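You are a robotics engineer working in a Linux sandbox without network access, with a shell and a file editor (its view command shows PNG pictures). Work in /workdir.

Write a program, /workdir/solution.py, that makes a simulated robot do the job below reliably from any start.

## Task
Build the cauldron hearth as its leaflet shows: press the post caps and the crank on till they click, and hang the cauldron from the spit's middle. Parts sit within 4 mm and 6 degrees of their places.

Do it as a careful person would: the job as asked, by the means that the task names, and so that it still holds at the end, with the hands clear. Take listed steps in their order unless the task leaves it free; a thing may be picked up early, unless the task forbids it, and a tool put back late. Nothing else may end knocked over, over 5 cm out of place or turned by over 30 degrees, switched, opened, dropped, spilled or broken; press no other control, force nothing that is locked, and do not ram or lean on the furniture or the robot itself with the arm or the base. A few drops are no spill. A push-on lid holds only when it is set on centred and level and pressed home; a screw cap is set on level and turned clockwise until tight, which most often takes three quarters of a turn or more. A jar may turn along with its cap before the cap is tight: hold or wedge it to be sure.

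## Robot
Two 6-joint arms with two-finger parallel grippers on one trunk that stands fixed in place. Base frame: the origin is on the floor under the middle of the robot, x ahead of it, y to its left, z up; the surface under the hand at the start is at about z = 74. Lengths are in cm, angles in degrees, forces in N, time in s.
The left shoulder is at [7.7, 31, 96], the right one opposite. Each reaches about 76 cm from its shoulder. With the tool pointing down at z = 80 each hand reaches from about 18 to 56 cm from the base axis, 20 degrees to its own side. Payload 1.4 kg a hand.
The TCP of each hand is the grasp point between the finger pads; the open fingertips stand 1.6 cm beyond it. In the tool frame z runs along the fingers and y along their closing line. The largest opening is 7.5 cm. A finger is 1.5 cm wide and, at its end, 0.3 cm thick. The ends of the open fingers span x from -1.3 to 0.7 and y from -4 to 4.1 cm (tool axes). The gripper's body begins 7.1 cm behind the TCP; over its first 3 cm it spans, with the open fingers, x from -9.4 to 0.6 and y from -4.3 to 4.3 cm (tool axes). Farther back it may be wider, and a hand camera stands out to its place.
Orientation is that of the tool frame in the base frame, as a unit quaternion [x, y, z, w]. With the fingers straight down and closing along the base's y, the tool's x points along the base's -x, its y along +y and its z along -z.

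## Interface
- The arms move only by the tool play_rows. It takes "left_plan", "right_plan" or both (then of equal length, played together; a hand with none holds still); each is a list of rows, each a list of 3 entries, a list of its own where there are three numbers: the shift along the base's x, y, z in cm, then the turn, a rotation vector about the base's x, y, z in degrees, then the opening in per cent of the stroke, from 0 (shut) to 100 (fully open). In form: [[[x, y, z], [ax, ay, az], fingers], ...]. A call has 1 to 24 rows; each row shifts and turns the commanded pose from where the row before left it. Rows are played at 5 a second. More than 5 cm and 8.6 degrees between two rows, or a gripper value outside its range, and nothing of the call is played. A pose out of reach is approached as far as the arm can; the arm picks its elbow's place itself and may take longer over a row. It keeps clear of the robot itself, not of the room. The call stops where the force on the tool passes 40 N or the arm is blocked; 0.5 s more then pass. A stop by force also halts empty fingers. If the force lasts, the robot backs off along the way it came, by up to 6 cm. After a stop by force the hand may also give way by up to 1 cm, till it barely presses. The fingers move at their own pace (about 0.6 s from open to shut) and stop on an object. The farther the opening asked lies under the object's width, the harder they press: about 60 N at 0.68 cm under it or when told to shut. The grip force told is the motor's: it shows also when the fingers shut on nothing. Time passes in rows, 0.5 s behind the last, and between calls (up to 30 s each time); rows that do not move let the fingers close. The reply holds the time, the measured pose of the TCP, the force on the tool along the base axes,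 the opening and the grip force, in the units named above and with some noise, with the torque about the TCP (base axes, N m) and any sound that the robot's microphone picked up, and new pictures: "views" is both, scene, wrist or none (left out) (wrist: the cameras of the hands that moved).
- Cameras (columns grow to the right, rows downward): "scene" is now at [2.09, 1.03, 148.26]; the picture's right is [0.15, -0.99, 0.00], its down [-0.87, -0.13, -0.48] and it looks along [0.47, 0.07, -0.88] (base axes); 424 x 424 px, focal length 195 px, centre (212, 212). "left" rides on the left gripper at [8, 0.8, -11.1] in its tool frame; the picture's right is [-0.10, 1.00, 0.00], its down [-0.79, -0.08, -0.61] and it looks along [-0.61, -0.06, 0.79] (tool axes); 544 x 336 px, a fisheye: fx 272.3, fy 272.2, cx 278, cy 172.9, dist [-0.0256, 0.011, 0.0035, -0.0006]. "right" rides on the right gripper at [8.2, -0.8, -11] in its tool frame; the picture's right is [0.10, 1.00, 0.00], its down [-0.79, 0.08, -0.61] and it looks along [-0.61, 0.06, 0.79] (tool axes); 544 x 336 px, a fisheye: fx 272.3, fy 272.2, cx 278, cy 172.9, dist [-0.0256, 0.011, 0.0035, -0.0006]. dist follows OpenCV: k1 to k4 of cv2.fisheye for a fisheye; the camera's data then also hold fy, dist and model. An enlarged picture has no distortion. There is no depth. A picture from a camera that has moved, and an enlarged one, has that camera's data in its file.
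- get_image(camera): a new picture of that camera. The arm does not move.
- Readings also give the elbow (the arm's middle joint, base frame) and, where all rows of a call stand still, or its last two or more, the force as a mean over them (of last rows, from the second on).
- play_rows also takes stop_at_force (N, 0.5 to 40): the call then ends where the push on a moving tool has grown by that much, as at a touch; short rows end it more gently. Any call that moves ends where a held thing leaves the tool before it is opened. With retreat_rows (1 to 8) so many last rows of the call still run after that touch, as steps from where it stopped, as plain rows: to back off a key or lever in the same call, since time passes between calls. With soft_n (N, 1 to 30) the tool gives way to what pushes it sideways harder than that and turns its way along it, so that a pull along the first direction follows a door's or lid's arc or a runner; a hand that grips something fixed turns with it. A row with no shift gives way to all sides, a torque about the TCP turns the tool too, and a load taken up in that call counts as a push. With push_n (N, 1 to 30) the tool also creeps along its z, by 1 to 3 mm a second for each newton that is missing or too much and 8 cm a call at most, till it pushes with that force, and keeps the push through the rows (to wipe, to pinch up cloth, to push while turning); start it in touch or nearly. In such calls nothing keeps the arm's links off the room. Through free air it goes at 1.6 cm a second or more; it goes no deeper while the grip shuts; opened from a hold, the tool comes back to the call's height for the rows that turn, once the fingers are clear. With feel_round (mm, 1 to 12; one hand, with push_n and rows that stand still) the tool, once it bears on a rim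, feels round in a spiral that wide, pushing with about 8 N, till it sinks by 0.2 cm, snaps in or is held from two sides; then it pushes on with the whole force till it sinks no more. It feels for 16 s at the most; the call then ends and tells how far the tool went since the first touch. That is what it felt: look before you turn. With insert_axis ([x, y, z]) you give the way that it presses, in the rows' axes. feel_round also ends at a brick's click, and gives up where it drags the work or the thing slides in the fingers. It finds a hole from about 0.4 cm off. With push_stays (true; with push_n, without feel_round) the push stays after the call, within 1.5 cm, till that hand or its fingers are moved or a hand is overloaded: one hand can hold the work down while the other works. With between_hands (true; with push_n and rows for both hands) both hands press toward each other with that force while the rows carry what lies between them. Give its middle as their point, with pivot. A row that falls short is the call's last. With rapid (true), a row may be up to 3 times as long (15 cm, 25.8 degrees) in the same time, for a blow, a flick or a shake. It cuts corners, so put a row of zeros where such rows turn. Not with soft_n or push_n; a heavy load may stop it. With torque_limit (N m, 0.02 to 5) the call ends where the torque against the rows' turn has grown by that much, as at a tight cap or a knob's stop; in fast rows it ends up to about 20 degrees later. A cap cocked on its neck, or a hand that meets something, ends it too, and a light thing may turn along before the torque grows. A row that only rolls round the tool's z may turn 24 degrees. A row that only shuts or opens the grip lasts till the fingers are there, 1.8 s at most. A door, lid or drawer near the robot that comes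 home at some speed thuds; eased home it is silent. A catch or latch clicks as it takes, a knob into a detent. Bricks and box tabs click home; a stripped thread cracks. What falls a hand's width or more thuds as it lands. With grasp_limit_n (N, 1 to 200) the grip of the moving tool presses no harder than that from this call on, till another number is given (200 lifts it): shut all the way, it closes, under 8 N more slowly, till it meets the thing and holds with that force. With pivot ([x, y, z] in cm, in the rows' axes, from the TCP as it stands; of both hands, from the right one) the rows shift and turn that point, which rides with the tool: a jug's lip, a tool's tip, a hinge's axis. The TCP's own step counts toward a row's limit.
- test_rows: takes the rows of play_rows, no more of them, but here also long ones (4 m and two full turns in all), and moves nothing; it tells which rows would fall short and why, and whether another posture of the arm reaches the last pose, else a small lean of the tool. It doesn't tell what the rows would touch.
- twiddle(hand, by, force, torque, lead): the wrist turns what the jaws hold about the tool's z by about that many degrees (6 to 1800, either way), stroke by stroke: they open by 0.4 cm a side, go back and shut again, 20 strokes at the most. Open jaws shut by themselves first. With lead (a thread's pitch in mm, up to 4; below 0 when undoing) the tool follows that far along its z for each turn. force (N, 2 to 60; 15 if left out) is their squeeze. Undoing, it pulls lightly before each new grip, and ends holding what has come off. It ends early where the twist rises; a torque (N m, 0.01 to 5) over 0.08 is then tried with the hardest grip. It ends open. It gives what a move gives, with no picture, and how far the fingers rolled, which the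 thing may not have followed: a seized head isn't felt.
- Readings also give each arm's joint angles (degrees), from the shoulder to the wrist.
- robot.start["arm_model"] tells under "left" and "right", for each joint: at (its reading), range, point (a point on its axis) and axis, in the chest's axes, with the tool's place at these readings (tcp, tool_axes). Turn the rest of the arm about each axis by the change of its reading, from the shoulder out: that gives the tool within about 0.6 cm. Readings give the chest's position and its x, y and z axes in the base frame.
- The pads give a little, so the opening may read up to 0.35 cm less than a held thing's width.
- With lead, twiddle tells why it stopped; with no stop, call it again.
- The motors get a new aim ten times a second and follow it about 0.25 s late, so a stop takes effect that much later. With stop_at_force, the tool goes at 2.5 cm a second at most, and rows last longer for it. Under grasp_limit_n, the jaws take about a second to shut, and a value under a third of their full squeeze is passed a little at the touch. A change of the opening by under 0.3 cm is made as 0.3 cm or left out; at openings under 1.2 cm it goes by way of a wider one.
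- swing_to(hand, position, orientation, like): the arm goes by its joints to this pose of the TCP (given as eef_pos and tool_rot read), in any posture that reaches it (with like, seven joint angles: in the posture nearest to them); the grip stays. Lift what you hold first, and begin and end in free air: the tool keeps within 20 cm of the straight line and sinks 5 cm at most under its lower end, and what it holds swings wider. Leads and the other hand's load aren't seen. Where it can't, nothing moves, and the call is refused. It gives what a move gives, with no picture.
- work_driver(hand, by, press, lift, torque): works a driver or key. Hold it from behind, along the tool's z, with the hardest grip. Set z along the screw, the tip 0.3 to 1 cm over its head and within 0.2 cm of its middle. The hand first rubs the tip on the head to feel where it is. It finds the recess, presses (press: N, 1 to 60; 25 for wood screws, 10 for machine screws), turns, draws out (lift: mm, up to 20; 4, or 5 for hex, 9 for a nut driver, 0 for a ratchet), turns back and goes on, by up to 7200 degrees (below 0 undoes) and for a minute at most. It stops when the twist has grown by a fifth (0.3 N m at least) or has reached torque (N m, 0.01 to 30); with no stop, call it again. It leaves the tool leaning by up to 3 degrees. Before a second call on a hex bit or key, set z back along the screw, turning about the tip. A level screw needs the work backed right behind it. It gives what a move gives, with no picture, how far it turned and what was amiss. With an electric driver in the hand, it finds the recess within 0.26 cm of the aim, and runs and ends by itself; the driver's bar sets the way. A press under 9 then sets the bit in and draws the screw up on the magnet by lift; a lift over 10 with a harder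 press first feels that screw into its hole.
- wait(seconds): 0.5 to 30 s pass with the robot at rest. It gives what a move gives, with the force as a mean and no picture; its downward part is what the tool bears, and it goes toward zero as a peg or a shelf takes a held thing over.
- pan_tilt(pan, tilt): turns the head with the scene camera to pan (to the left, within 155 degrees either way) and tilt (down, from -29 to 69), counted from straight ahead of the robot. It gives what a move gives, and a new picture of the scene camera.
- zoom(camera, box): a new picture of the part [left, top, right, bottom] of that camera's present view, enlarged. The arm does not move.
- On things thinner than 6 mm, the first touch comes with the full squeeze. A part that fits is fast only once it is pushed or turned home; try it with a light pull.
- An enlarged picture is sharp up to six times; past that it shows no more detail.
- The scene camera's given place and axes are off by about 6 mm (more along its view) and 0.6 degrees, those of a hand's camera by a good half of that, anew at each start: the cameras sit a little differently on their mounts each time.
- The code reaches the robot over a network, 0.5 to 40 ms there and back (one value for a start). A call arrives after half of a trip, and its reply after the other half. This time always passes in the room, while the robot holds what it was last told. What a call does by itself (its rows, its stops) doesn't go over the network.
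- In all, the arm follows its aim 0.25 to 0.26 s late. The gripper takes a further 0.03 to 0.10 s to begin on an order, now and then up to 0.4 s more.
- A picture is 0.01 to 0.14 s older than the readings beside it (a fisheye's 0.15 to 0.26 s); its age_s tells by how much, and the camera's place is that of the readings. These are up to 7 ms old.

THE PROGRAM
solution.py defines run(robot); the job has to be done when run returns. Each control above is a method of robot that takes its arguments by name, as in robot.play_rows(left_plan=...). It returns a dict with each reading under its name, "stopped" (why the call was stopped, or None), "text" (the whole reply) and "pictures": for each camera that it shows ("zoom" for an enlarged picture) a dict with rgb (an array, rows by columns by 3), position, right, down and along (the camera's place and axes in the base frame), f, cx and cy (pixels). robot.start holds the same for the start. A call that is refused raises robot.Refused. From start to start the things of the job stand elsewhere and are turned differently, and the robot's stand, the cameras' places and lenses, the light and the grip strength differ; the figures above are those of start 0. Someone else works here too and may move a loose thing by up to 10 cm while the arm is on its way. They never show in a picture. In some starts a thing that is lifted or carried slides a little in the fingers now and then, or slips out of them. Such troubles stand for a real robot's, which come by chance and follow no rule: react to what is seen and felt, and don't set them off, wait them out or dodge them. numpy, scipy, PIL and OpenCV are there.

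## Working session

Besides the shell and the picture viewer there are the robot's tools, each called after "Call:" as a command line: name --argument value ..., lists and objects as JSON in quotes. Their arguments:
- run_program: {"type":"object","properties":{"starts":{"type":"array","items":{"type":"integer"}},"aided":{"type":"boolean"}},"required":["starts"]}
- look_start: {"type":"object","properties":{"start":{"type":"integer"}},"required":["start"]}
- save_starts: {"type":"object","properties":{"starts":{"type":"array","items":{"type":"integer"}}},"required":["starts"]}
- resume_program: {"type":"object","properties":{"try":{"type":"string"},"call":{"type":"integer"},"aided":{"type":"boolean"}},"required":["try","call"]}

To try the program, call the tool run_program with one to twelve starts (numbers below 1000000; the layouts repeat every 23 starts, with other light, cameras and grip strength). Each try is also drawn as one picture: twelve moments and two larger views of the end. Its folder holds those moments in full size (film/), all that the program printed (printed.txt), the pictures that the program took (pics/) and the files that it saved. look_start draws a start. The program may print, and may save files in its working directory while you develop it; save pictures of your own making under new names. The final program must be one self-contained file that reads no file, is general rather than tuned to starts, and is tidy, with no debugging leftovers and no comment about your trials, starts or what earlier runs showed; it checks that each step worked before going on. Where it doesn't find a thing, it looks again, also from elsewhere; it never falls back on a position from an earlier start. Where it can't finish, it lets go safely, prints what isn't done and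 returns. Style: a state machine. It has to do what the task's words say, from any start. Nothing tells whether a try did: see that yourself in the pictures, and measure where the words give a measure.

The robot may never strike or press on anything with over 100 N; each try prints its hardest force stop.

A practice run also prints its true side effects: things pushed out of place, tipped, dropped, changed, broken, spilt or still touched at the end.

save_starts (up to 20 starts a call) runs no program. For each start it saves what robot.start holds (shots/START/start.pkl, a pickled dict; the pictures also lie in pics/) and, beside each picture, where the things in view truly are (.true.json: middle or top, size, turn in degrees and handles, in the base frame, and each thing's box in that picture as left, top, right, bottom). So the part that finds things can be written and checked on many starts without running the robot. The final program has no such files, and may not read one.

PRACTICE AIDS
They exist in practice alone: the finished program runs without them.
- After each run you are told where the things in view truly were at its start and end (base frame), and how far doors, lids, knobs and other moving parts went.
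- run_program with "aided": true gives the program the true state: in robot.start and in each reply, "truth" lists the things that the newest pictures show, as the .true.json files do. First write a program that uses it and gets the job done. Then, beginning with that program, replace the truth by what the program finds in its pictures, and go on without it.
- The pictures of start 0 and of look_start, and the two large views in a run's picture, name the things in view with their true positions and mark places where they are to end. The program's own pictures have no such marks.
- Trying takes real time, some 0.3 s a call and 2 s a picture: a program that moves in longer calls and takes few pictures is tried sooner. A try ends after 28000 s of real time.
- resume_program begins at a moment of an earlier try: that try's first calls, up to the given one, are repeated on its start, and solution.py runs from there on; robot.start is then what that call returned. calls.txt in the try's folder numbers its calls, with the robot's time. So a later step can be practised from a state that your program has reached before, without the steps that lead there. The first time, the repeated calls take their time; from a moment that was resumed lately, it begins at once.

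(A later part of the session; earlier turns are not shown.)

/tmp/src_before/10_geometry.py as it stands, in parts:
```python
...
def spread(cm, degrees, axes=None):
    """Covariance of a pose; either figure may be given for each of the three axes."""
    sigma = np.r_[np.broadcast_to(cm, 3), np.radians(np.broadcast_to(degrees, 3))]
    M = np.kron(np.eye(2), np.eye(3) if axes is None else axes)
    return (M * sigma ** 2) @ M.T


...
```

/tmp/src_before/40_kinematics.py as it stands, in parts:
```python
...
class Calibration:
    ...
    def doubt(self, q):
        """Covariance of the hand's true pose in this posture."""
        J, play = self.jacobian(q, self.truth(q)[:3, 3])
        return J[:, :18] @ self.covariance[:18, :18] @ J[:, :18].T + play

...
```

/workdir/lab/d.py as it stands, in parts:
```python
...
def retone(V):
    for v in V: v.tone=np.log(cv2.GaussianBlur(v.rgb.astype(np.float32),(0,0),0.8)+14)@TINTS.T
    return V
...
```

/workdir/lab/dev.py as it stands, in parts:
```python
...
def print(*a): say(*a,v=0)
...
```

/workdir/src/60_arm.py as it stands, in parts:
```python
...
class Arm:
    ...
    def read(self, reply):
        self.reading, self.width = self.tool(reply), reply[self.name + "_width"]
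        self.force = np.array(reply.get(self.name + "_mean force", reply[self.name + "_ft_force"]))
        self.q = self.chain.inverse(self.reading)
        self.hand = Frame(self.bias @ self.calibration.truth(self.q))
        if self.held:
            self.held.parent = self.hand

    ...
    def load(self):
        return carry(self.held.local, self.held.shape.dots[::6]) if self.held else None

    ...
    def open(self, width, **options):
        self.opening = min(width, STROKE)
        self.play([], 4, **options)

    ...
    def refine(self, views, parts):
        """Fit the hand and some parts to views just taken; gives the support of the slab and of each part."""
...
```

```bash
cd /workdir; cat > lab/tr.py <<'EOF'
exec(open('/workdir/lab/d.py').read())
import sys
# true x,y,z of named things over time, from see dumps is only parts[0]; use pics' true.json if present
run='/workdir/runs/'+sys.argv[1]
print(os.listdir(run));print(sorted(os.listdir(run+'/pics'))[-6:])
EOF
python3 lab/tr.py 034_start92; awk '$1>=640 && $1<=800' runs/034_start92/full.txt | grep -v "   at\| at \| other " | cut -c1-170 | head -60
```

```text
0 ['film', 'see', 'calls.txt', 'solution.py', 'ck', 'printed.txt', 'pics', 'log.pkl', 'full.txt', 'loc', 'dbg', 'film.png']
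0 ['936_zoom.json', '936_zoom.png', '938_zoom.json', '938_zoom.png', '940_zoom.json', '940_zoom.png']
641 see crank [0.9 0.92 0.87 0.85 0.89] h 0.05 p 0.01 0.9 e [0.25 -0.01 -0.04] tilt 90.9/90 ray 0.1%
645 see crank [0.89 0.92 0.79 0.85 0.88] h 0.05 p 0.00 0.3 e [0.16 -0.06 -0.03] tilt 89.8/91 ray 0.1%
657 - insert 37s
661 see crank [0.83 0.85 0.38 0.87 0.82] h 0.11 p 0.01 1.4 e [0.15 0.02 0.03] tilt 89.7/90 ray -0.3%
662 - push 10s
698 - press 70s
700 > heard: thud
705 - release 10s
706 see crank [0.84 0.41 0.69] h 0.22 p 0.23 0.8 e [-0.74 -0.51 12.08] tilt 86.9/90 ray -68.2%
708 see crank [0. 0.37 0.98] h 0.12 p 0.09 0.9 e [-1.82 -1.06 11.56] tilt 91.8/90 ray -47.5%
710 see crank [0.94 0.43 0.81] h 0.13 p 0.13 0.7 e [-1.29 -0.56 12.48] tilt 89.3/90 ray -43.5%
710 setback: the crank doesn't sit right
710 - recover 0s
715 inspect crank True [0.36 0.73] [54.4 -10.1 76.8] e [0.22 0.02 -0.1] tilt 90.2/90 ray 0.5%
715 - choose 12s
715 plan crank left w 1.60 pad [-0.1 0.2 -0.3] z [0.8 0.2 -0.6] off 3.00
720 see crank [0.99 0.8] h 0.19 p 0.07 1.2 e [0.27 0.02 -0.05] tilt 90.0/90 ray 1.4%
722 see crank [0.97 0.78] h 0.04 p 0.01 0.1 e [0.26 0.02 -0.06] tilt 90.0/90 ray 1.4%
728 - pick 40s
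729 see crank [0.99 0.54] h 0.14 p 0.22 2.8 e [0.02 0.12 -0.06] tilt 88.1/94 ray 0.0%
729 - carry 11s
732 see crank [0. 0.64] h 0.00 p 0.05 1.0 e [0.02 -0.15 0.08] tilt 79.8/101 ray 0.7%
735 see crank [0.92 0.9] h 0.14 p 0.07 5.3 e [0.15 -0.08 0.01] tilt 78.7/101 ray 0.5%
737 see crank [0.93 0.89] h 0.04 p 0.01 0.4 e [0.15 -0.07 0.02] tilt 78.8/101 ray 0.5%
746 - hand_over 25s
747 see crank [0.93 0.92] h 0.08 p 0.03 0.8 e [0.11 -0.07 0.01] tilt 79.0/101 ray -0.6%
748 - carry 2s
752 see spit [0.81 0.82] h 0.11 p 0.04 0.1 e [0. 0.04 0.01] tilt 89.9/90 ray -0.1%
754 see spit [0.8 0.84] h 0.07 p 0.03 0.0 e [0. 0.01 0.01] tilt 89.9/90 ray -0.0%
759 - steady 14s
761 see crank [0.91 0.92 0.97 0.89 0.87] h 0.13 p 0.01 0.3 e [0.14 0.04 0. ] tilt 89.8/90 ray 0.2%
764 see crank [0.9 0.92 0.96 0.91 0.86] h 0.18 p 0.01 0.1 e [0.19 -0.02 0.01] tilt 90.0/90 ray -0.1%
771 see crank [0.92 0.9 0.99 0.9 0.86] h 0.06 p 0.00 0.1 e [0.13 -0.03 -0.02] tilt 89.9/90 ray 0.1%
773 - insert 20s
775 see crank [0.86 0.91 0. 0.9 0.86] h 0.08 p 0.01 0.1 e [0.03 0.02 -0.07] tilt 89.7/90 ray 0.6%
776 - push 6s
787 > heard: snap
798 - press 41s
```

View /workdir/runs/034_start92/film.png

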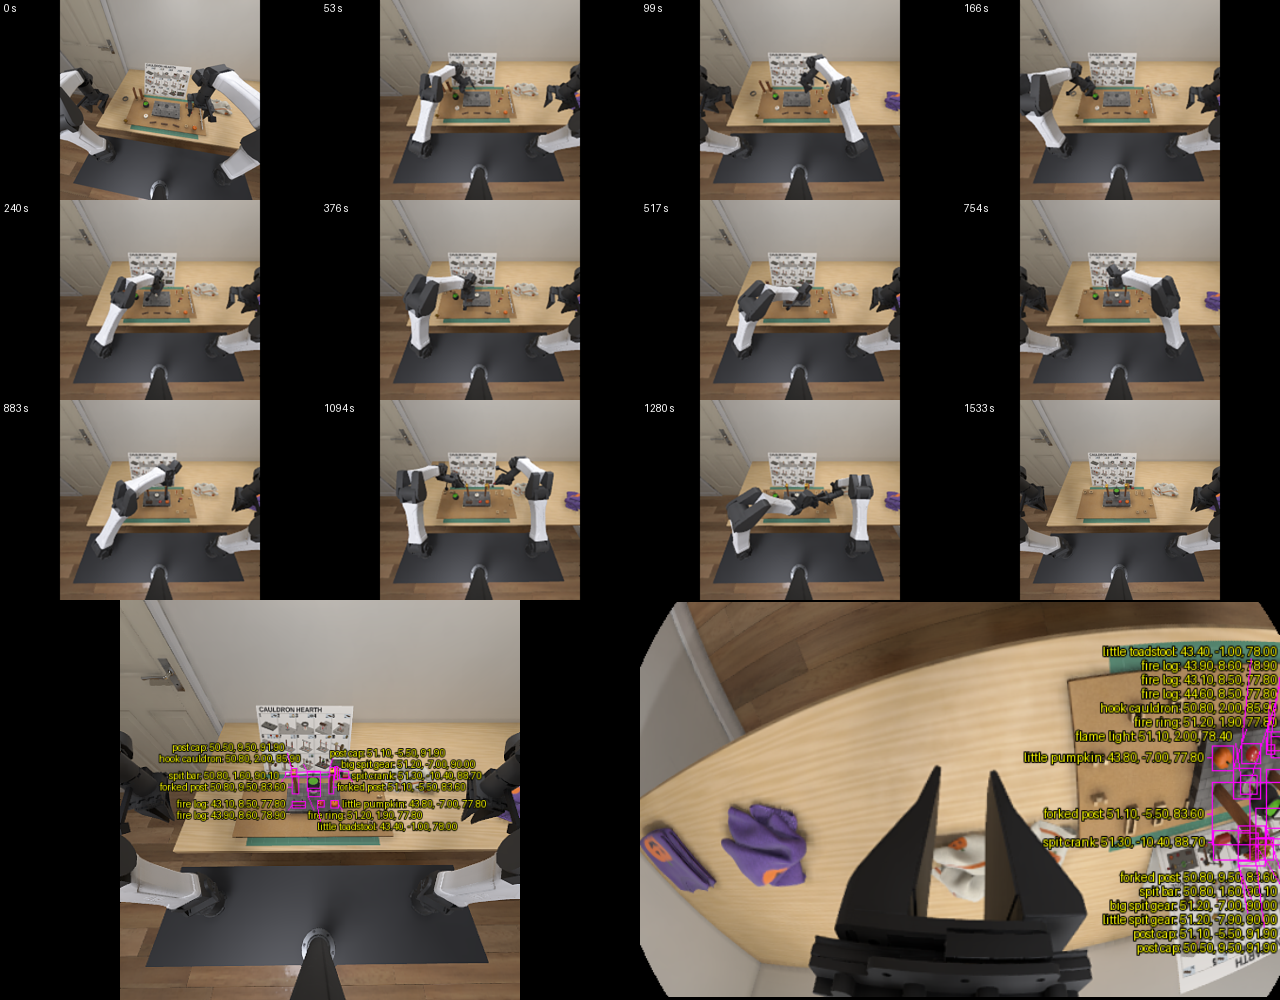

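```bash
cd /workdir; awk '$1>=636 && $1<=702' runs/034_start92/full.txt | grep  " at \| other " | cut -c1-110 | awk 'NR<32 || NR%3==0'; cat > lab/tr.py <<'EOF'
exec(open('/workdir/lab/d.py').read())
import sys
# estimated lean of the posts over time
for f in sorted(glob.glob('/workdir/runs/%s/see/*.pkl'%sys.argv[1])):
    n=int(f[-8:-4])
    if not int(sys.argv[2])<=n<=int(sys.argv[3]): continue
    arm,V,parts,t,off,st=load(f,None,K)
    if t: print(n,st,t['name'],t['centre'],t['yaw'],t['tilt'])
EOF
python3 lab/tr.py 034_start92 380 900 | grep -i "post\|spit bar\|cauldron" | grep "check\|steady\|review" | cut -c3-
```

```text
639 at [0. -2.43 -0.26] [-0.1 0.3 0.1] F [-0.3 -0. 0.1] w 1.48
642 at [0.1 -1.85 -0.15] [-0.2 0. -0.2] F [1. -0.1 0.3] w 1.48
643 at [0.07 -1.83 -0.02] [0.2 -0. 0.] F [0.4 -0.2 -0.2] w 1.48
646 at [-0.02 -1.57 0.09] [-0. -0. 0.2] F [-0.8 -0.1 0.] w 1.48
647 at [0.02 -1.58 0.12] [-0. -0.2 0.2] F [-0.9 -0.1 -0.4] w 1.48
648 at [0.01 -1.53 0.11] [-0. -0.2 0.2] F [-0.6 0.1 0.2] w 1.48
649 at [0.08 -1.49 0.13] [-0. 0.1 -0.3] F [0.7 -0.1 0.2] w 1.48
650 at [-0.08 -1.53 -0.22] [-0. 0.4 -0.2] F [-0.2 -0.3 -0.3] w 1.48
651 at [0.04 -0.94 -0.37] [-0.4 0.3 -0.6] F [-1.3 -2. -0.6] w 1.48
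652 at [0.1 -0.92 -0.29] [-0.3 0.1 -0.2] F [-1.4 -1.6 -1.2] w 1.48
653 at [0.53 -0.87 -0.33] [-0.5 -1. -0.4] F [1.3 -1.8 0.3] w 1.48
654 at [-0.04 -0.86 -0.47] [-0.9 0.1 0.1] F [-1.7 -2. -0.8] w 1.48
655 at [0.09 -0.74 -0.4] [-0.5 -0.1 -0.] F [1.3 -1.8 0.4] w 1.48
656 at [0.15 -0.71 -0.59] [-1. 0.1 -0.3] F [-0.3 -2. -1.1] w 1.48
657 at [0.1 -0.69 -0.44] [-0.4 -0. -0.1] F [0.8 -1.9 0.2] w 1.48
658 at [0.11 -0.64 -0.45] [-0.5 0.1 -0.1] F [1.9 -2.1 0.7] w 1.48
659 at [0.16 -0.68 -0.5] [-0.8 0.1 -0.5] F [1.7 -1.5 0.4] w 1.48
662 at [0.24 -0.53 -0.49] [-0.7 0. -0.4] F [-0.7 -3.8 -0.2] w 1.48
663 at [0.25 -0.52 -0.46] [-0.2 -0.4 -0.1] F [2. -2.7 -0.2] w 1.48
664 other [0.05 0.13 0.03] F [-0.6 3.9 0.1]
665 at [0.2 -0.53 -0.47] [-0.1 -0.3 -0.1] F [1.6 -5.7 0.8] w 1.48
666 other [0.04 0.1 0.02] F [-0.7 5.4 -0.3]
667 at [0.14 -0.46 -0.42] [-0. -0.4 -0.] F [1.4 -7.1 0.] w 1.48
668 other [-0.02 0.01 0.03] F [0.8 8.8 1.6]
669 at [0.1 -0.39 -0.43] [-0. -0.3 0.3] F [0.3 -9.3 -0.] w 1.48
670 other [-0.04 -0.07 0.16] F [-0.1 9.8 0.1]
671 at [0.08 -0.31 -0.42] [0.1 -0.5 0.5] F [ 2.7 -11.4 0.4] w 1.48
672 other [0.01 -0.15 0.1] F [-0.9 11. 0.1]
673 at [0.06 -0.19 -0.39] [0.2 -0.4 0.5] F [-0.3 -13.4 -0.8] w 1.48
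674 other [-0.06 -0.22 0.09] F [1.4 14.8 1.1]
675 at [0.09 -0.11 -0.39] [0.2 -0.6 0.3] F [-0.8 -15.7 -0.8] w 1.48
677 at [0.15 -0.02 -0.35] [0.2 -0.5 0.5] F [ 1.1 -17.5 0.] w 1.48
680 other [-0.01 -0.49 0.13] F [1.1 20. 1.2]
683 at [0.22 0. -0.38] [-0.2 -0.6 0.3] F [ 2.2 -19.4 0.9] w 1.48
686 other [-0.07 -0.35 0.1] F [0.2 15.2 1.2]
689 at [0.19 -0.5 -0.48] [-0.7 -0.5 0.3] F [-0.4 -9.6 0.4] w 1.48
692 other [0.07 -0.11 0.01] F [-1.4 4.6 1.]
695 at [0.15 -0.91 -0.49] [-0.7 -0.2 -0.1] F [0.9 -1.1 0.] w 1.48
698 other [0.05 0.37 -0.01] F [-1.4 -1.2 0.9]
405 check forked post [51.1, -5.5, 83.6] -89.00 0
442 check spit bar [51.1, 1.2, 90.1] 0.00 90
489 check post cap [51.1, 9.5, 91.9] 90.00 0
537 check post cap [51.1, -5.6, 91.9] -90.00 0
630 steady spit bar [51.0, 1.6, 90.1] 0.00 90
632 steady spit bar [51.0, 1.6, 90.1] 0.00 90
752 steady spit bar [51.1, 1.7, 90.1] 0.00 90
754 steady spit bar [51.1, 1.7, 90.1] 0.00 90
847 check hook cauldron [50.8, 2.0, 85.9] -89.00 0
861 review post cap [50.5, 9.5, 91.9] 90.00 2
864 review post cap [50.5, 9.5, 91.9] 90.00 2
867 review post cap [50.5, 9.5, 91.9] 90.00 2
871 review post cap [51.1, -5.5, 91.9] -89.00 0
879 review hook cauldron [50.8, 2.0, 85.9] -89.00 0
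```

```bash
cd /workdir; cat > lab/lean.py <<'EOF'
exec(open('/workdir/lab/d.py').read())
import sys
for f in sorted(glob.glob('/workdir/runs/%s/see/*.pkl'%sys.argv[1])):
    n=int(f[-8:-4])
    if not int(sys.argv[2])<=n<=int(sys.argv[3]): continue
    arm,V,parts,t,off,st=load(f,None,K);retone(V);w=arm.world
    for p in w.parts: p.shape=p.kind.shape
    posts=[p for p in w.parts if p.kind.name=='post' and p.seat];out=[]
    sp=[p for p in w.parts if p.kind.name=='spit']
    for p in posts: p.doubt=spread(0.03,(2,2,1))
    sp[0].doubt=spread(.3,2)
    b=arm.refine(V,posts+sp)
    for p,s in zip(posts,b[1:]):
        z=p.local[:3,2];out.append('(%.1f %.1f +-%.1f s%.2f)'%(np.degrees(z[0]),np.degrees(z[1]),np.degrees(np.sqrt(p.doubt[4,4]-np.radians(.3)**2)),s))
    print(n,st,arm.name,parts[0].kind.name,*out,'spit x %.2f yaw %.1f'%(sp[0].local[0,3]-2.8,np.degrees(sp[0].local[0,2])))
EOF
python3 lab/lean.py 034_start92 752 880 | cut -c3-;  awk '$1>=798 && $1<=848' runs/034_start92/full.txt | grep  " at \| - " | cut -c1-110
```

```text
752 steady left spit (0.1 -0.3 +-0.2 s0.92) (-0.4 -1.7 +-0.2 s0.93) spit x -0.00 yaw -0.2
754 steady left spit (0.2 -0.3 +-0.3 s0.91) (0.1 0.8 +-0.2 s0.95) spit x -0.02 yaw 0.1
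761 insert right crank (-0.1 -0.1 +-0.1 s0.93) (0.1 -0.1 +-2.0 s0.00) spit x -0.02 yaw -0.2
764 insert right crank (-0.1 0.3 +-0.1 s0.92) (0.1 -0.1 +-2.0 s0.00) spit x 0.04 yaw 0.0
771 insert right crank (-0.2 -0.3 +-0.2 s0.97) (0.1 -0.1 +-2.0 s0.00) spit x -0.01 yaw -0.1
775 push right crank (0.5 0.2 +-0.2 s0.91) (0.1 -0.1 +-2.0 s0.00) spit x -0.01 yaw -0.0
806 check right crank (0.1 0.3 +-0.2 s0.91) (0.1 -0.1 +-2.0 s0.00) spit x -0.01 yaw -0.0
810 pick left cauldron (0.1 -0.3 +-2.0 s0.00) (-0.0 0.2 +-0.6 s0.99) spit x -0.01 yaw -0.0
812 pick left cauldron (0.3 -0.2 +-0.7 s0.96) (-0.0 0.3 +-0.6 s0.99) spit x -0.01 yaw -0.0
819 carry left cauldron (0.2 -0.2 +-0.7 s0.95) (-0.0 0.3 +-0.5 s0.97) spit x 0.06 yaw -0.2
823 hang left cauldron (0.1 -0.3 +-2.0 s0.00) (0.1 -0.1 +-2.0 s0.00) spit x -0.14 yaw -0.4
826 hang left cauldron (0.1 -0.3 +-2.0 s0.00) (0.1 -0.1 +-2.0 s0.00) spit x 0.04 yaw -0.5
829 hang left cauldron (0.2 -0.1 +-1.7 s0.93) (-0.0 0.1 +-1.8 s0.99) spit x -0.03 yaw -0.8
832 hang left cauldron (0.3 -0.1 +-0.6 s0.90) (-0.1 0.2 +-1.9 s0.94) spit x -0.01 yaw -0.6
835 hang left cauldron (0.1 -0.1 +-0.6 s0.92) (-0.1 0.2 +-1.8 s1.00) spit x 0.03 yaw -0.5
838 hang left cauldron (0.2 -0.1 +-0.7 s0.98) (-0.3 0.3 +-1.8 s1.00) spit x -0.03 yaw -0.7
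847 check left cauldron (0.2 -0.1 +-0.7 s0.95) (-0.4 0.7 +-1.8 s0.98) spit x 0.13 yaw 0.2
849 review left flame (0.1 -0.3 +-2.0 s0.00) (0.1 -0.1 +-2.0 s0.00) spit x -0.02 yaw -0.3
851 review left ring (0.2 -0.1 +-1.9 s0.00) (-0.2 0.5 +-1.9 s0.97) spit x -0.02 yaw -0.3
853 review left log (0.1 -0.3 +-2.0 s0.00) (-1.2 0.4 +-1.5 s0.96) spit x -0.02 yaw -0.3
855 review left toadstool (0.1 -0.3 +-2.0 s0.00) (0.1 -0.1 +-2.0 s0.00) spit x -0.02 yaw -0.3
858 review right pumpkin (0.1 -0.3 +-2.0 s0.00) (0.1 -0.1 +-2.0 s0.00) spit x -0.02 yaw -0.3
861 review left cap (0.1 -0.3 +-2.0 s0.00) (-1.7 -0.2 +-0.3 s0.96) spit x -0.26 yaw -1.9
864 review left cap (-0.1 -1.5 +-0.1 s0.95) (-2.1 -0.2 +-0.1 s0.77) spit x -0.03 yaw -0.2
867 review left cap (0.1 -0.3 +-2.0 s0.00) (-2.0 0.2 +-0.4 s0.99) spit x -0.24 yaw -2.1
871 review right cap (0.1 -0.0 +-1.1 s0.99) (-0.2 0.1 +-2.0 s0.00) spit x -0.20 yaw -1.8
873 review right big gear (0.3 -0.0 +-0.4 s0.97) (-0.2 0.1 +-2.0 s0.00) spit x -0.19 yaw -1.9
875 review right little gear (0.3 0.2 +-0.3 s0.94) (-0.2 0.1 +-2.0 s0.00) spit x -0.16 yaw -1.5
877 review right crank (0.2 -0.6 +-0.3 s0.88) (-0.2 0.1 +-2.0 s0.00) spit x -0.07 yaw -0.4
879 review right cauldron (-0.6 0.0 +-0.8 s0.98) (-2.0 0.0 +-0.2 s0.98) spit x -0.18 yaw -2.1
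798 - press 41s
799 at [0.15 0.16 -0.13] [-1.2 -0.8 0.3] F [-2.1 0.5 -0.] w 1.45
805 - release 10s
806 - choose 0s
818 - pick 17s
820 - carry 13s
821 at [4.34 0. 4.83] [-0.1 -0.1 0.1] F [-0.2 0. -0.4] w 0.30
824 at [4.39 -0.02 1.8] [0. -0.1 0.] F [0.1 -0.6 0.3] w 0.30
827 at [2.24 0.1 1.33] [0.3 0.1 -0.3] F [1.7 -1.2 -0.6] w 0.30
830 at [0.9 -0.07 1.37] [-0. 0.1 0.1] F [1.8 -1.2 -0.4] w 0.30
833 at [0.51 -0.03 1.35] [-0. -0.1 0.1] F [1.2 -0.7 -0.5] w 0.30
836 at [-0.11 -0.06 1.07] [-0.1 -0.2 -0.] F [1.5 -0.8 0.] w 0.30
839 at [-0.11 -0.06 1.12] [-0.3 -0.3 0.1] F [0.9 -0.6 -0.4] w 0.30
840 at [-0.06 -0.06 1.07] [-0.3 -0.3 0.1] F [-0.4 0.5 -0.4] w 0.30
841 at [-0.09 -0.07 1.08] [-0.3 -0.3 0.1] F [1.2 -0.8 0.] w 0.30
842 at [-0.11 -0.04 1.06] [-0.1 -0.3 -0.] F [-0.1 -0. -0.1] w 0.30
843 at [-0.12 -0.03 1.05] [-0.2 -0.3 0.1] F [0.2 0.1 -0.1] w 0.30
843 - hang 25s
844 at [-0.12 -0.03 1.05] [-0.2 -0.3 0.1] F [0.5 -0.1 -0.3] w 0.30
846 - release 3s
847 - choose 0s
```

```bash
cd /workdir; python3 lab/tr.py 034_start94 380 1000 | grep -i "post\|spit bar\|cauldron" | grep "check\|steady\|review" | cut -c3-; for r in runs/03[1-4]_*; do python3 - $r <<'EOF'
import sys,re,glob
t=open(sys.argv[1]+'/full.txt').read()
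print(sys.argv[1][5:],[m for m in re.findall(r'placed (?:cauldron|crank) miss \S+ \S+ \S+ true off \[([^\]]*)\]',t)])
EOF
done; sed -n '/^def post_shape/,/^def cap_shape/p' src/30_kit.py; sed -n '/^def cap_shape/,/^def gear/p' src/30_kit.py | head -12; sed -n '1,32p' src/30_kit.py | grep -n -i "socket\|HOLE"
```

```text
411 check forked post [51.1, 14.5, 83.6] -89.00 0
456 check forked post [51.1, -0.5, 83.6] -90.00 0
495 check spit bar [51.1, 6.4, 90.1] 0.00 90
543 check post cap [51.1, 14.5, 91.9] -90.00 0
642 check post cap [51.1, -0.9, 92.0] -89.00 1
670 check post cap [51.1, -0.6, 91.9] -89.00 0
826 steady spit bar [51.1, 6.7, 90.1] 0.00 90
828 steady spit bar [51.1, 6.7, 90.1] 0.00 90
956 check hook cauldron [51.0, 7.1, 85.9] -89.00 0
970 review post cap [50.7, 14.5, 91.9] -90.00 2
972 review post cap [51.1, -0.5, 91.9] -88.00 0
984 review hook cauldron [51.0, 7.1, 85.9] -89.00 0
031_start46 ['-0. 0.1 -0.', '-0.1 0.1 0.1']
031_start47 []
031_start48 ['0.1 -0. -0.']
031_start52 []
031_start53 ['-0.1 -0. 0.', '-0. 0. 0.1']
031_start54 ['-0.3 -0.1 -0.', '0. 0.1 0.1']
032_start49 ['-0. 0.2 -0.', '-0. 0.1 0.1']
032_start50 ['0. 0. 0.', '0.1 -0.2 0.1']
032_start51 ['0.1 0.1 0.']
032_start55 ['-0.2 -0.1 -0.']
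032_start56 ['-0. -0. -0.', '-0. 0. 0.1']
032_start57 ['0.1 0. 0.', '-0. 0.2 0.1']
032_start70 []
032_start75 ['0.2 0.1 0.']
033_start51 ['0.2 0.1 -0.', '-0. 0.1 0.']
033_start55 []
033_start70 ['0. -0.1 -0.', '-0. 0. -0.']
033_start72 ['-0. 0.3 0.1', '-0.1 -0. 0.']
033_start75 ['0.1 -0.1 0.', '-0. 0. -0.']
033_start77 []
034_start92 ['-0. -0.1 0.', '-0.3 -0. 0.']
034_start93 ['0. 0. -0.', '-0. 0.1 -0.']
034_start94 ['-0. -0. -0.', '-0.1 0.1 0.']
034_start95 ['-0. 0.1 0.', '-0.1 -0. 0.']
034_start96 ['0.1 0. -0.', '-0. 0.1 -0.']
034_start97 ['0.1 -0. -0.', '-0.1 -0. -0.']
def post_shape():
    fork = (POST_LENGTH - FORK_DEPTH, POST_LENGTH)
    prongs = [bevelled(0.55, 1.2, fork, 0.13, "wood", (x, 0)) for x in (0.725, -0.725)]
    return Shape([box((-1, 1), (-0.6, 0.6), (0, fork[0]), "wood")] + prongs)


def cap_shape():
def cap_shape():
    return Shape([bevelled(2.8, 2.0, (0, 1.34), 0.19, "brass"), ball(0.44, 0.44, (0, 0, 1.8), "brass")],
                 mark(rectangle(2.04, 1.24, 0), -EZ))


def spit_shape():
    """z runs from the middle toward the knob."""
    collars = [(6.42, 0.62, 0.36, 0.25), (-6.42, 0.62, 0.36, 0.25), (0.7, 0.68, 0.31, 0.11),
               (-0.7, 0.68, 0.31, 0.11), (-8.55, 0.62, 0.27, 0.13)]
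    solids = [lathe([(0.28, -11.6), (0.4, -11.45), (0.4, 8.8)], "steel", n=16),
              lathe([(0.4, 8.8), (0.8, 9.12), (0.8, 10.31), (0.5, 10.62)], "steel")]
    return Shape(solids + [lathe([(0.4, z - foot), (r, z - top), (r, z + top), (0.4, z + foot)], "steel", n=16)
4:BOARD_Z, TABLE_Z, HOLE_DEPTH, RECESS_DEPTH = -2.2, -3.1, 1.6, 0.6
7:RECESS, TOADSTOOL_HOLE, PUMPKIN_HOLE = (2.8, 0.0), (-4.8, -3.0), (-4.4, -9.0)
8:SOCKETS, WOODPILE = ((2.8, 7.5), (2.8, -7.5)), (-4.4, 6.55)
17:    for hole in (TOADSTOOL_HOLE, PUMPKIN_HOLE):
18:        marks += mark(circle(0.54, 0, 12, hole))
19:    for socket in SOCKETS:
20:        marks += mark(rectangle(2.06, 1.26, 0, socket))
21:    holes = [(RECESS, 2.1), (TOADSTOOL_HOLE, 0.8), (PUMPKIN_HOLE, 0.8)] + [(s, 1.4) for s in SOCKETS]
27:        if all(np.hypot(p[0] - x, p[1] - y) > r for p in joint for (x, y), r in holes):
```

```bash
cd /workdir; cat > /tmp/s1.py <<'EOF'
import re,glob,numpy as np,collections
S=collections.defaultdict(list)
for f in sorted(glob.glob('/workdir/runs/03[2-4]_*/full.txt')):
    last=None;kind=None;rec={}
    for l in open(f):
        m=re.match(r'\d+ plan (.*?) (left|right) ',l)
        if m: kind=m[1]
        m=re.match(r'\d+ at \[([^\]]*)\]',l)
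        if m: last=np.array(m[1].split(),float)
        m=re.match(r'(\d+) - (insert|push) ',l)
        if m and last is not None:
            rec[m[2]]=np.hypot(*(last[[0,2]] if kind in('big gear','little gear','crank') else last[:2]));rec['n']=m[1]
        if (' placed ' in l or 'setback' in l) and 'push' in rec:
            S[kind].append((rec.get('insert',0),rec['push'],' placed ' in l,f[15:17]+f[23:25]+'/'+rec['n']));rec={}
for k,v in S.items():
    ok=np.array([x[:2] for x in v if x[2]])
    print(k,len(ok),'ins',np.percentile(ok[:,0],[50,90,100]).round(2),'push',np.percentile(ok[:,1],[50,90,100]).round(2),'bad',[(round(float(x[0]),2),round(float(x[1]),2),x[3]) for x in v if not x[2]])
EOF
python3 /tmp/s1.py; awk '$1>=700 && $1<=790' runs/034_start94/full.txt | cut -c1-120 | grep -v " cal \| guess " | head -70
```

```text
flame 20 ins [0.05 0.12 0.15] push [0.07 0.13 0.14] bad []
ring 20 ins [0.13 0.17 0.19] push [0.09 0.13 0.16] bad []
log 59 ins [0.08 0.17 0.34] push [0.06 0.1  0.2 ] bad [(0.07, 0.05, '3377/253'), (0.24, 0.25, '3377/300'), (0.36, 0.23, '3377/370')]
toadstool 19 ins [0.11 0.19 0.21] push [0.1  0.14 0.15] bad []
pumpkin 19 ins [0.13 0.2  0.24] push [0.1  0.18 0.24] bad []
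post 38 ins [0.21 0.3  0.36] push [0.1  0.19 0.23] bad []
spit 18 ins [0.16 0.28 0.32] push [0.09 0.21 0.28] bad [(0.13, 0.19, '3270/1699')]
cap 36 ins [0.08 0.15 0.27] push [0.07 0.16 0.22] bad [(0.21, 0.11, '3257/531'), (0.63, 0.61, '3494/625')]
big gear 18 ins [0.08 0.19 0.22] push [0.1  0.17 0.21] bad []
little gear 17 ins [0.12 0.18 0.22] push [0.15 0.22 0.25] bad [(0.14, 0.13, '3494/776')]
crank 17 ins [0.08 0.13 0.15] push [0.09 0.14 0.18] bad [(0.45, 0.55, '3492/662')]
700 at [0.11 -3.13 0.1] [0.1 -0. -0.1] F [-1.2 -0.4 -0.8] w 5.02
701 at [0.07 -3.08 0.11] [0. -0. -0.1] F [-0.2 -0.3 -0.9] w 5.02
702 at [0.12 -3.16 0.12] [0.1 -0. -0.1] F [0.5 0.5 -0.4] w 5.02
703 at [-0.22 -0.8 0.02] [0.2 0. 0.5] F [0.5 0.1 -0.3] w 5.02
703 - insert 15s
704 at [-0.09 0.26 -0.06] [0.6 0. 0.6] F [-2.1 -1.3 -1.1] w 5.02
705 at [-0.13 1.11 -0.02] [0.4 0. 0.5] F [-2.5 -1.9 -1.1] w 5.02
706 at [-0.02 1.25 -0.02] [0.2 0. 0.1] F [-1.3 -1.7 -0.5] w 5.02
707 at [-0.02 0.85 -0.04] [-0.4 -0. -0.1] F [-0.4 -0.1 -0.4] w 5.02
707 - push 8s
708 at [-0.07 0.91 -0.05] [-0.4 -0. 0.] F [-2.2 -1.5 -1.] w 5.02
710 - release 3s
711 see big gear [0.86 0.51 0.98] h 0.14 p 0.15 0.4 e [0.02 -0.12 0.13] tilt 89.7/90 ray -1.0%
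711 miss [0.02 0.01 0.41]
711 placed big gear miss [0.02 0.01 0.41] true off [-0. 0.1 -0.1] 1045s
711 - choose 0s
711 plan little gear right w 3.43 pad [-0.3 0. 0.6] z [-0. 0.6 -0.8] off 3.00
715 see little gear [0. 0.92] h 0.04 p 0.03 0.2 e [-0.06 -0.18 -0. ] tilt 90.3/90 ray -0.2%
717 see little gear [0. 0.41] h 0.14 p 0.06 0.2 e [-0.07 -0.12 -0. ] tilt 90.3/90 ray -0.1%
717 setback: the little gear isn't where it was
720 - recover 2s
724 inspect little gear True [0.28 0.81] [55.6 -11.6 76.5] e [0.07 -0.04 -0.12] tilt 90.3/90 ray 0.3%
724 - choose 11s
724 - pick 10s
728 see crank [0. 0.91] h 0.03 p 0.16 1.3 e [-0.04 -0.13 -0.04] tilt 89.6/90 ray 0.4%
730 see crank [0. 0.88] h 0.04 p 0.03 0.4 e [-0.06 -0.11 -0.05] tilt 89.5/90 ray 0.5%
735 - clear_away 14s
736 see crank [0. 0.87] h 0.01 p 0.12 0.5 e [-0.14 -0.02 -0.04] tilt 89.9/90 ray 0.3%
738 see crank [0. 0.88] h 0.00 p 0.02 0.2 e [-0.16 0.01 -0.04] tilt 90.0/90 ray 0.1%
743 - set_down 27s
743 - choose 0s
743 plan little gear right w 3.43 pad [-0.3 0. -0.1] z [0. 0.3 -0.9] off 4.50
747 see little gear [0.93 0.89] h 0.01 p 0.01 0.3 e [0. 0.06 0.02] tilt 89.8/90 ray 0.2%
749 see little gear [0.9 0.9] h 0.03 p 0.01 0.2 e [-0.01 0.06 0.02] tilt 90.0/90 ray 0.2%
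754 - pick 30s
755 see little gear [0.96 0.88] h 0.04 p 0.01 0.2 e [-0. 0.03 -0.04] tilt 90.7/90 ray 0.3%
757 - carry 10s
758 see little gear [0. 0.87 0.9 0.58] h 0.08 p 0.01 0.4 e [0.04 0. 0.1] tilt 90.3/90 ray -0.1%
759 at [-0.13 -3.33 0.07] [0.1 0. 0.1] F [-1. -1. 0.1] w 3.38
760 see little gear [0. 0.87 0.95 0.7] h 0.06 p 0.02 0.1 e [0.01 0.02 0.06] tilt 89.9/90 ray 0.0%
761 at [-0.1 -2.8 -0.01] [-0. 0. 0.] F [-0.8 -1.1 -0.1] w 3.38
762 at [-0.04 -2.64 -0.09] [-0. 0. 0.] F [-0.7 -0.7 -0.] w 3.38
763 at [-0. -2.69 -0.11] [-0.2 0. -0.] F [-0.4 -0.1 -1.1] w 3.38
764 at [0.06 -2.61 0.03] [-0. 0. 0.] F [0.9 0.5 -0.8] w 3.38
765 at [0.06 -2.61 0.05] [-0.1 0. -0.] F [0.7 0.7 -0.8] w 3.38
766 see little gear [0. 0.87 0. 0.66] h 0.04 p 0.01 0.1 e [0.07 0.02 0.04] tilt 90.2/90 ray 0.2%
767 at [-0.05 -2.37 0.1] [0.2 0. 0.2] F [0. -0.6 0.3] w 3.38
768 at [-0.1 -2.41 0.01] [-0.1 0. -0.1] F [-0.6 -0.5 0.] w 3.38
769 at [0.02 -2.31 -0.1] [0. -0. -0.] F [-0.7 -0.8 0.] w 3.38
770 at [0.03 -2.37 -0.11] [-0.2 0. -0.1] F [0.4 0.6 -1.3] w 3.38
771 at [0.05 -2.3 0.14] [0.2 -0. -0.1] F [0.6 0.3 -0.9] w 3.38
772 at [-0.1 -0.24 0.1] [-0. 0. 0.5] F [-1.2 -1.5 -0.7] w 3.38
772 - insert 15s
773 at [-0.03 0.28 0.09] [0. 0. 0.3] F [-0.2 -0.7 -0.1] w 3.38
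774 at [0. 0.44 0.11] [-0.1 0. -0.1] F [-1. -2.4 -0.1] w 3.38
775 at [0.05 0.57 0.08] [-0.2 -0. -0.3] F [-0.4 -2.5 -0.] w 3.38
776 at [0.09 -0.1 0.1] [0.1 -0. -0.4] F [0.1 0.4 -0.3] w 3.38
776 - push 7s
777 at [0.12 -0.2 0.11] [0.1 -0. -0.5] F [0.3 0.6 -0.6] w 3.38
779 - release 4s
780 see little gear [1. 0.49 0.67] h 0.05 p 0.06 0.4 e [0.16 0.25 0.03] tilt 89.1/90 ray 1.4%
780 miss [0.57 0.16 1.81]
783 see little gear [0.88 0.67 0.95] h 0.10 p 0.07 0.3 e [-0.03 0.03 -0.07] tilt 88.4/90 ray 0.2%
783 miss [0.79 0.21 3.45]
785 see little gear [0.95 0.77 0.83] h 0.08 p 0.05 0.4 e [-0.05 0.01 -0.16] tilt 89.8/90 ray 0.9%
785 miss [0.81 0.31 3.08]
785 setback: the little gear doesn't sit right
785 - recover 0s
785 - choose 0s
785 plan little gear right w 3.43 pad [-0.1 0. 0.7] z [0.1 0.9 -0.3] off 3.00
```

```bash
cd /workdir; awk '$1>=655 && $1<=700' runs/034_start95/full.txt | cut -c1-130 | grep -v " cal \| guess \| at " | head -24; echo; awk '$1>=612 && $1<=690' runs/034_start93/full.txt | cut -c1-130 | grep -v " cal \| guess \| at " | head -32; grep -c thud runs/034_*/full.txt
```

```text
656 see crank [0.99 0.86 0. 0.9 0.53] h 0.05 p 0.06 2.0 e [-0.01 0.07 -0.02] tilt 90.6/90 ray 0.4%
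659 - swing 26s
662 - release 3s
663 see crank [0.89 0.8 0. ] h 0.13 p 0.13 0.2 e [0.05 -0.16 0.04] tilt 90.7/90 ray -0.9%
663 miss [0.06 0.04 0.85]
663 miss [0.06 0.04 0.85]
663 placed crank miss [0.06 0.04 0.85] true off [-0. 0.1 0.] 992s
663 - choose 0s
663 plan cauldron left w 0.38 pad [-0.6 -0. 9.1] z [0. 0. -1.] off 3.00
667 see cauldron [0.85 0.85] h 0.03 p 0.16 0.4 e [-0.03 -0.03 -0.03] tilt 0.3/0 ray 0.1%
669 see cauldron [0.84 0.83] h 0.02 p 0.03 0.1 e [-0.03 -0.04 -0.05] tilt 0.2/0 ray 0.2%
674 - pick 23s
675 see cauldron [0.89 0.8] h 0.04 p 0.04 0.5 e [-0.11 -0.04 -0.05] tilt 0.2/0 ray -0.0%
675 setback: the cauldron can't be put on as it is held
677 - recover 2s
678 see cauldron [0.89 0.79] h 0.04 p 0.00 0.1 e [-0.03 -0.04 -0.1] tilt 0.4/0 ray 0.4%
679 > stopped in row 5 (left hand): the held thing left the tool; the commanded pose is now the measured one
679 setback: stopped in row 5 (left hand): the held thing left the tool; the commanded pose is now the measured one
683 - recover 2s
694 inspect cauldron True [0.45 0.85] [33.9 34.1 79.9] e [-0.04 0.07 0.02] tilt 0.5/0 ray 0.1%
694 - choose 16s
694 plan cauldron left w 0.38 pad [-0.2 0. 10.] z [0.5 0.1 -0.9] off 3.00
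697 see cauldron [0.97 0.82] h 0.18 p 0.13 0.4 e [-0.09 -0.01 0.05] tilt 0.2/0 ray -0.5%
699 see cauldron [0.96 0.84] h 0.05 p 0.01 0.0 e [-0.08 -0.02 0.05] tilt 0.2/0 ray -0.5%

612 - push 7s
615 - release 3s
616 see big gear [0.92 0.87 0.8] h 0.05 p 0.06 0.1 e [0.04 -0.03 0.04] tilt 90.0/90 ray -0.3%
616 miss [-0.02 0.07 0.23]
616 placed big gear miss [-0.02 0.07 0.23] true off [-0. 0. -0.1] 972s
616 - choose 0s
616 plan little gear right w 3.43 pad [-0.3 0. 0.6] z [0. 0.6 -0.8] off 3.00
620 see little gear [0. 0.93] h 0.00 p 0.01 0.3 e [-0.16 -0.16 0.05] tilt 90.4/90 ray -0.5%
622 see little gear [0. 0.91] h 0.16 p 0.10 0.4 e [-0.08 -0.11 0.07] tilt 90.3/90 ray -0.5%
628 > stopped in row 1 (right hand): the force on the tool changed by as much as was asked; the commanded pose now lies on the row
628 setback: stopped in row 1 (right hand): the force on the tool changed by as much as was asked; the commanded pose now lies on 
631 - recover 3s
631 - choose 0s
631 plan little gear right w 3.43 pad [0.3 0. 0.6] z [0. 0.6 -0.8] off 3.00
635 see little gear [0.94 0.9] h 0.08 p 0.03 0.4 e [-0.06 -0.05 0.03] tilt 90.5/90 ray -0.4%
637 see little gear [0.97 0.89] h 0.05 p 0.02 0.2 e [-0.06 -0.05 0.02] tilt 90.3/90 ray -0.3%
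643 - pick 18s
644 see little gear [0.81 0.59] h 0.04 p 0.40 0.3 e [-0.03 0.01 -0.01] tilt 89.5/91 ray 0.1%
644 setback: the little gear can't be put on as it is held
646 - recover 4s
647 see little gear [0.83 0.48] h 0.03 p 0.03 0.7 e [-0.07 0.01 0.05] tilt 62.8/91 ray 0.0%
649 see little gear [0. 0.9] h 0.00 p 0.01 0.2 e [-0.08 0.18 0.05] tilt 90.3/90 ray 1.1%
654 - set_down 95s
658 inspect little gear True [0.18 0.9] [32.7 -4. 76.8] e [-0.07 0.1 0.08] tilt 89.7/90 ray -0.6%
658 - choose 12s
658 plan little gear right w 3.43 pad [0. 0. 0.4] z [0. -0.2 -1.] off 4.50
661 see little gear [0. 0.88] h 0.00 p 0.01 0.1 e [-0.08 -0.12 0.13] tilt 90.2/90 ray -0.8%
663 see little gear [0. 0.92] h 0.00 p 0.00 0.2 e [-0.08 -0.12 0.13] tilt 90.0/90 ray -1.0%
671 - pick 16s
672 see little gear [0. 0.91] h 0.00 p 0.01 0.1 e [-0.09 -0.02 0.18] tilt 90.5/90 ray -1.1%
674 - carry 19s
675 see little gear [0. 0.9 0.95 0. ] h 0.04 p 0.04 0.2 e [-0.1 -0.08 0.11] tilt 89.4/90 ray -0.6%
runs/034_start92/full.txt:1
runs/034_start93/full.txt:1
runs/034_start94/full.txt:0
runs/034_start95/full.txt:0
runs/034_start96/full.txt:0
runs/034_start97/full.txt:0
```

```bash
cd /workdir; n=$(grep thud runs/034_start93/full.txt | cut -d' ' -f1); awk -v n=$n '$1>=n-26 && $1<=n+14' runs/034_start93/full.txt | cut -c1-130 | grep -v " cal \| guess "
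```

```text
52 - calibrate 92s
53 > heard: thud
56 inspect toadstool False [-0.98 0.03] [40.8 -19.3 77.3] e [4.05 3.66 1.34] tilt 21.6/76 ray 133.5%
```

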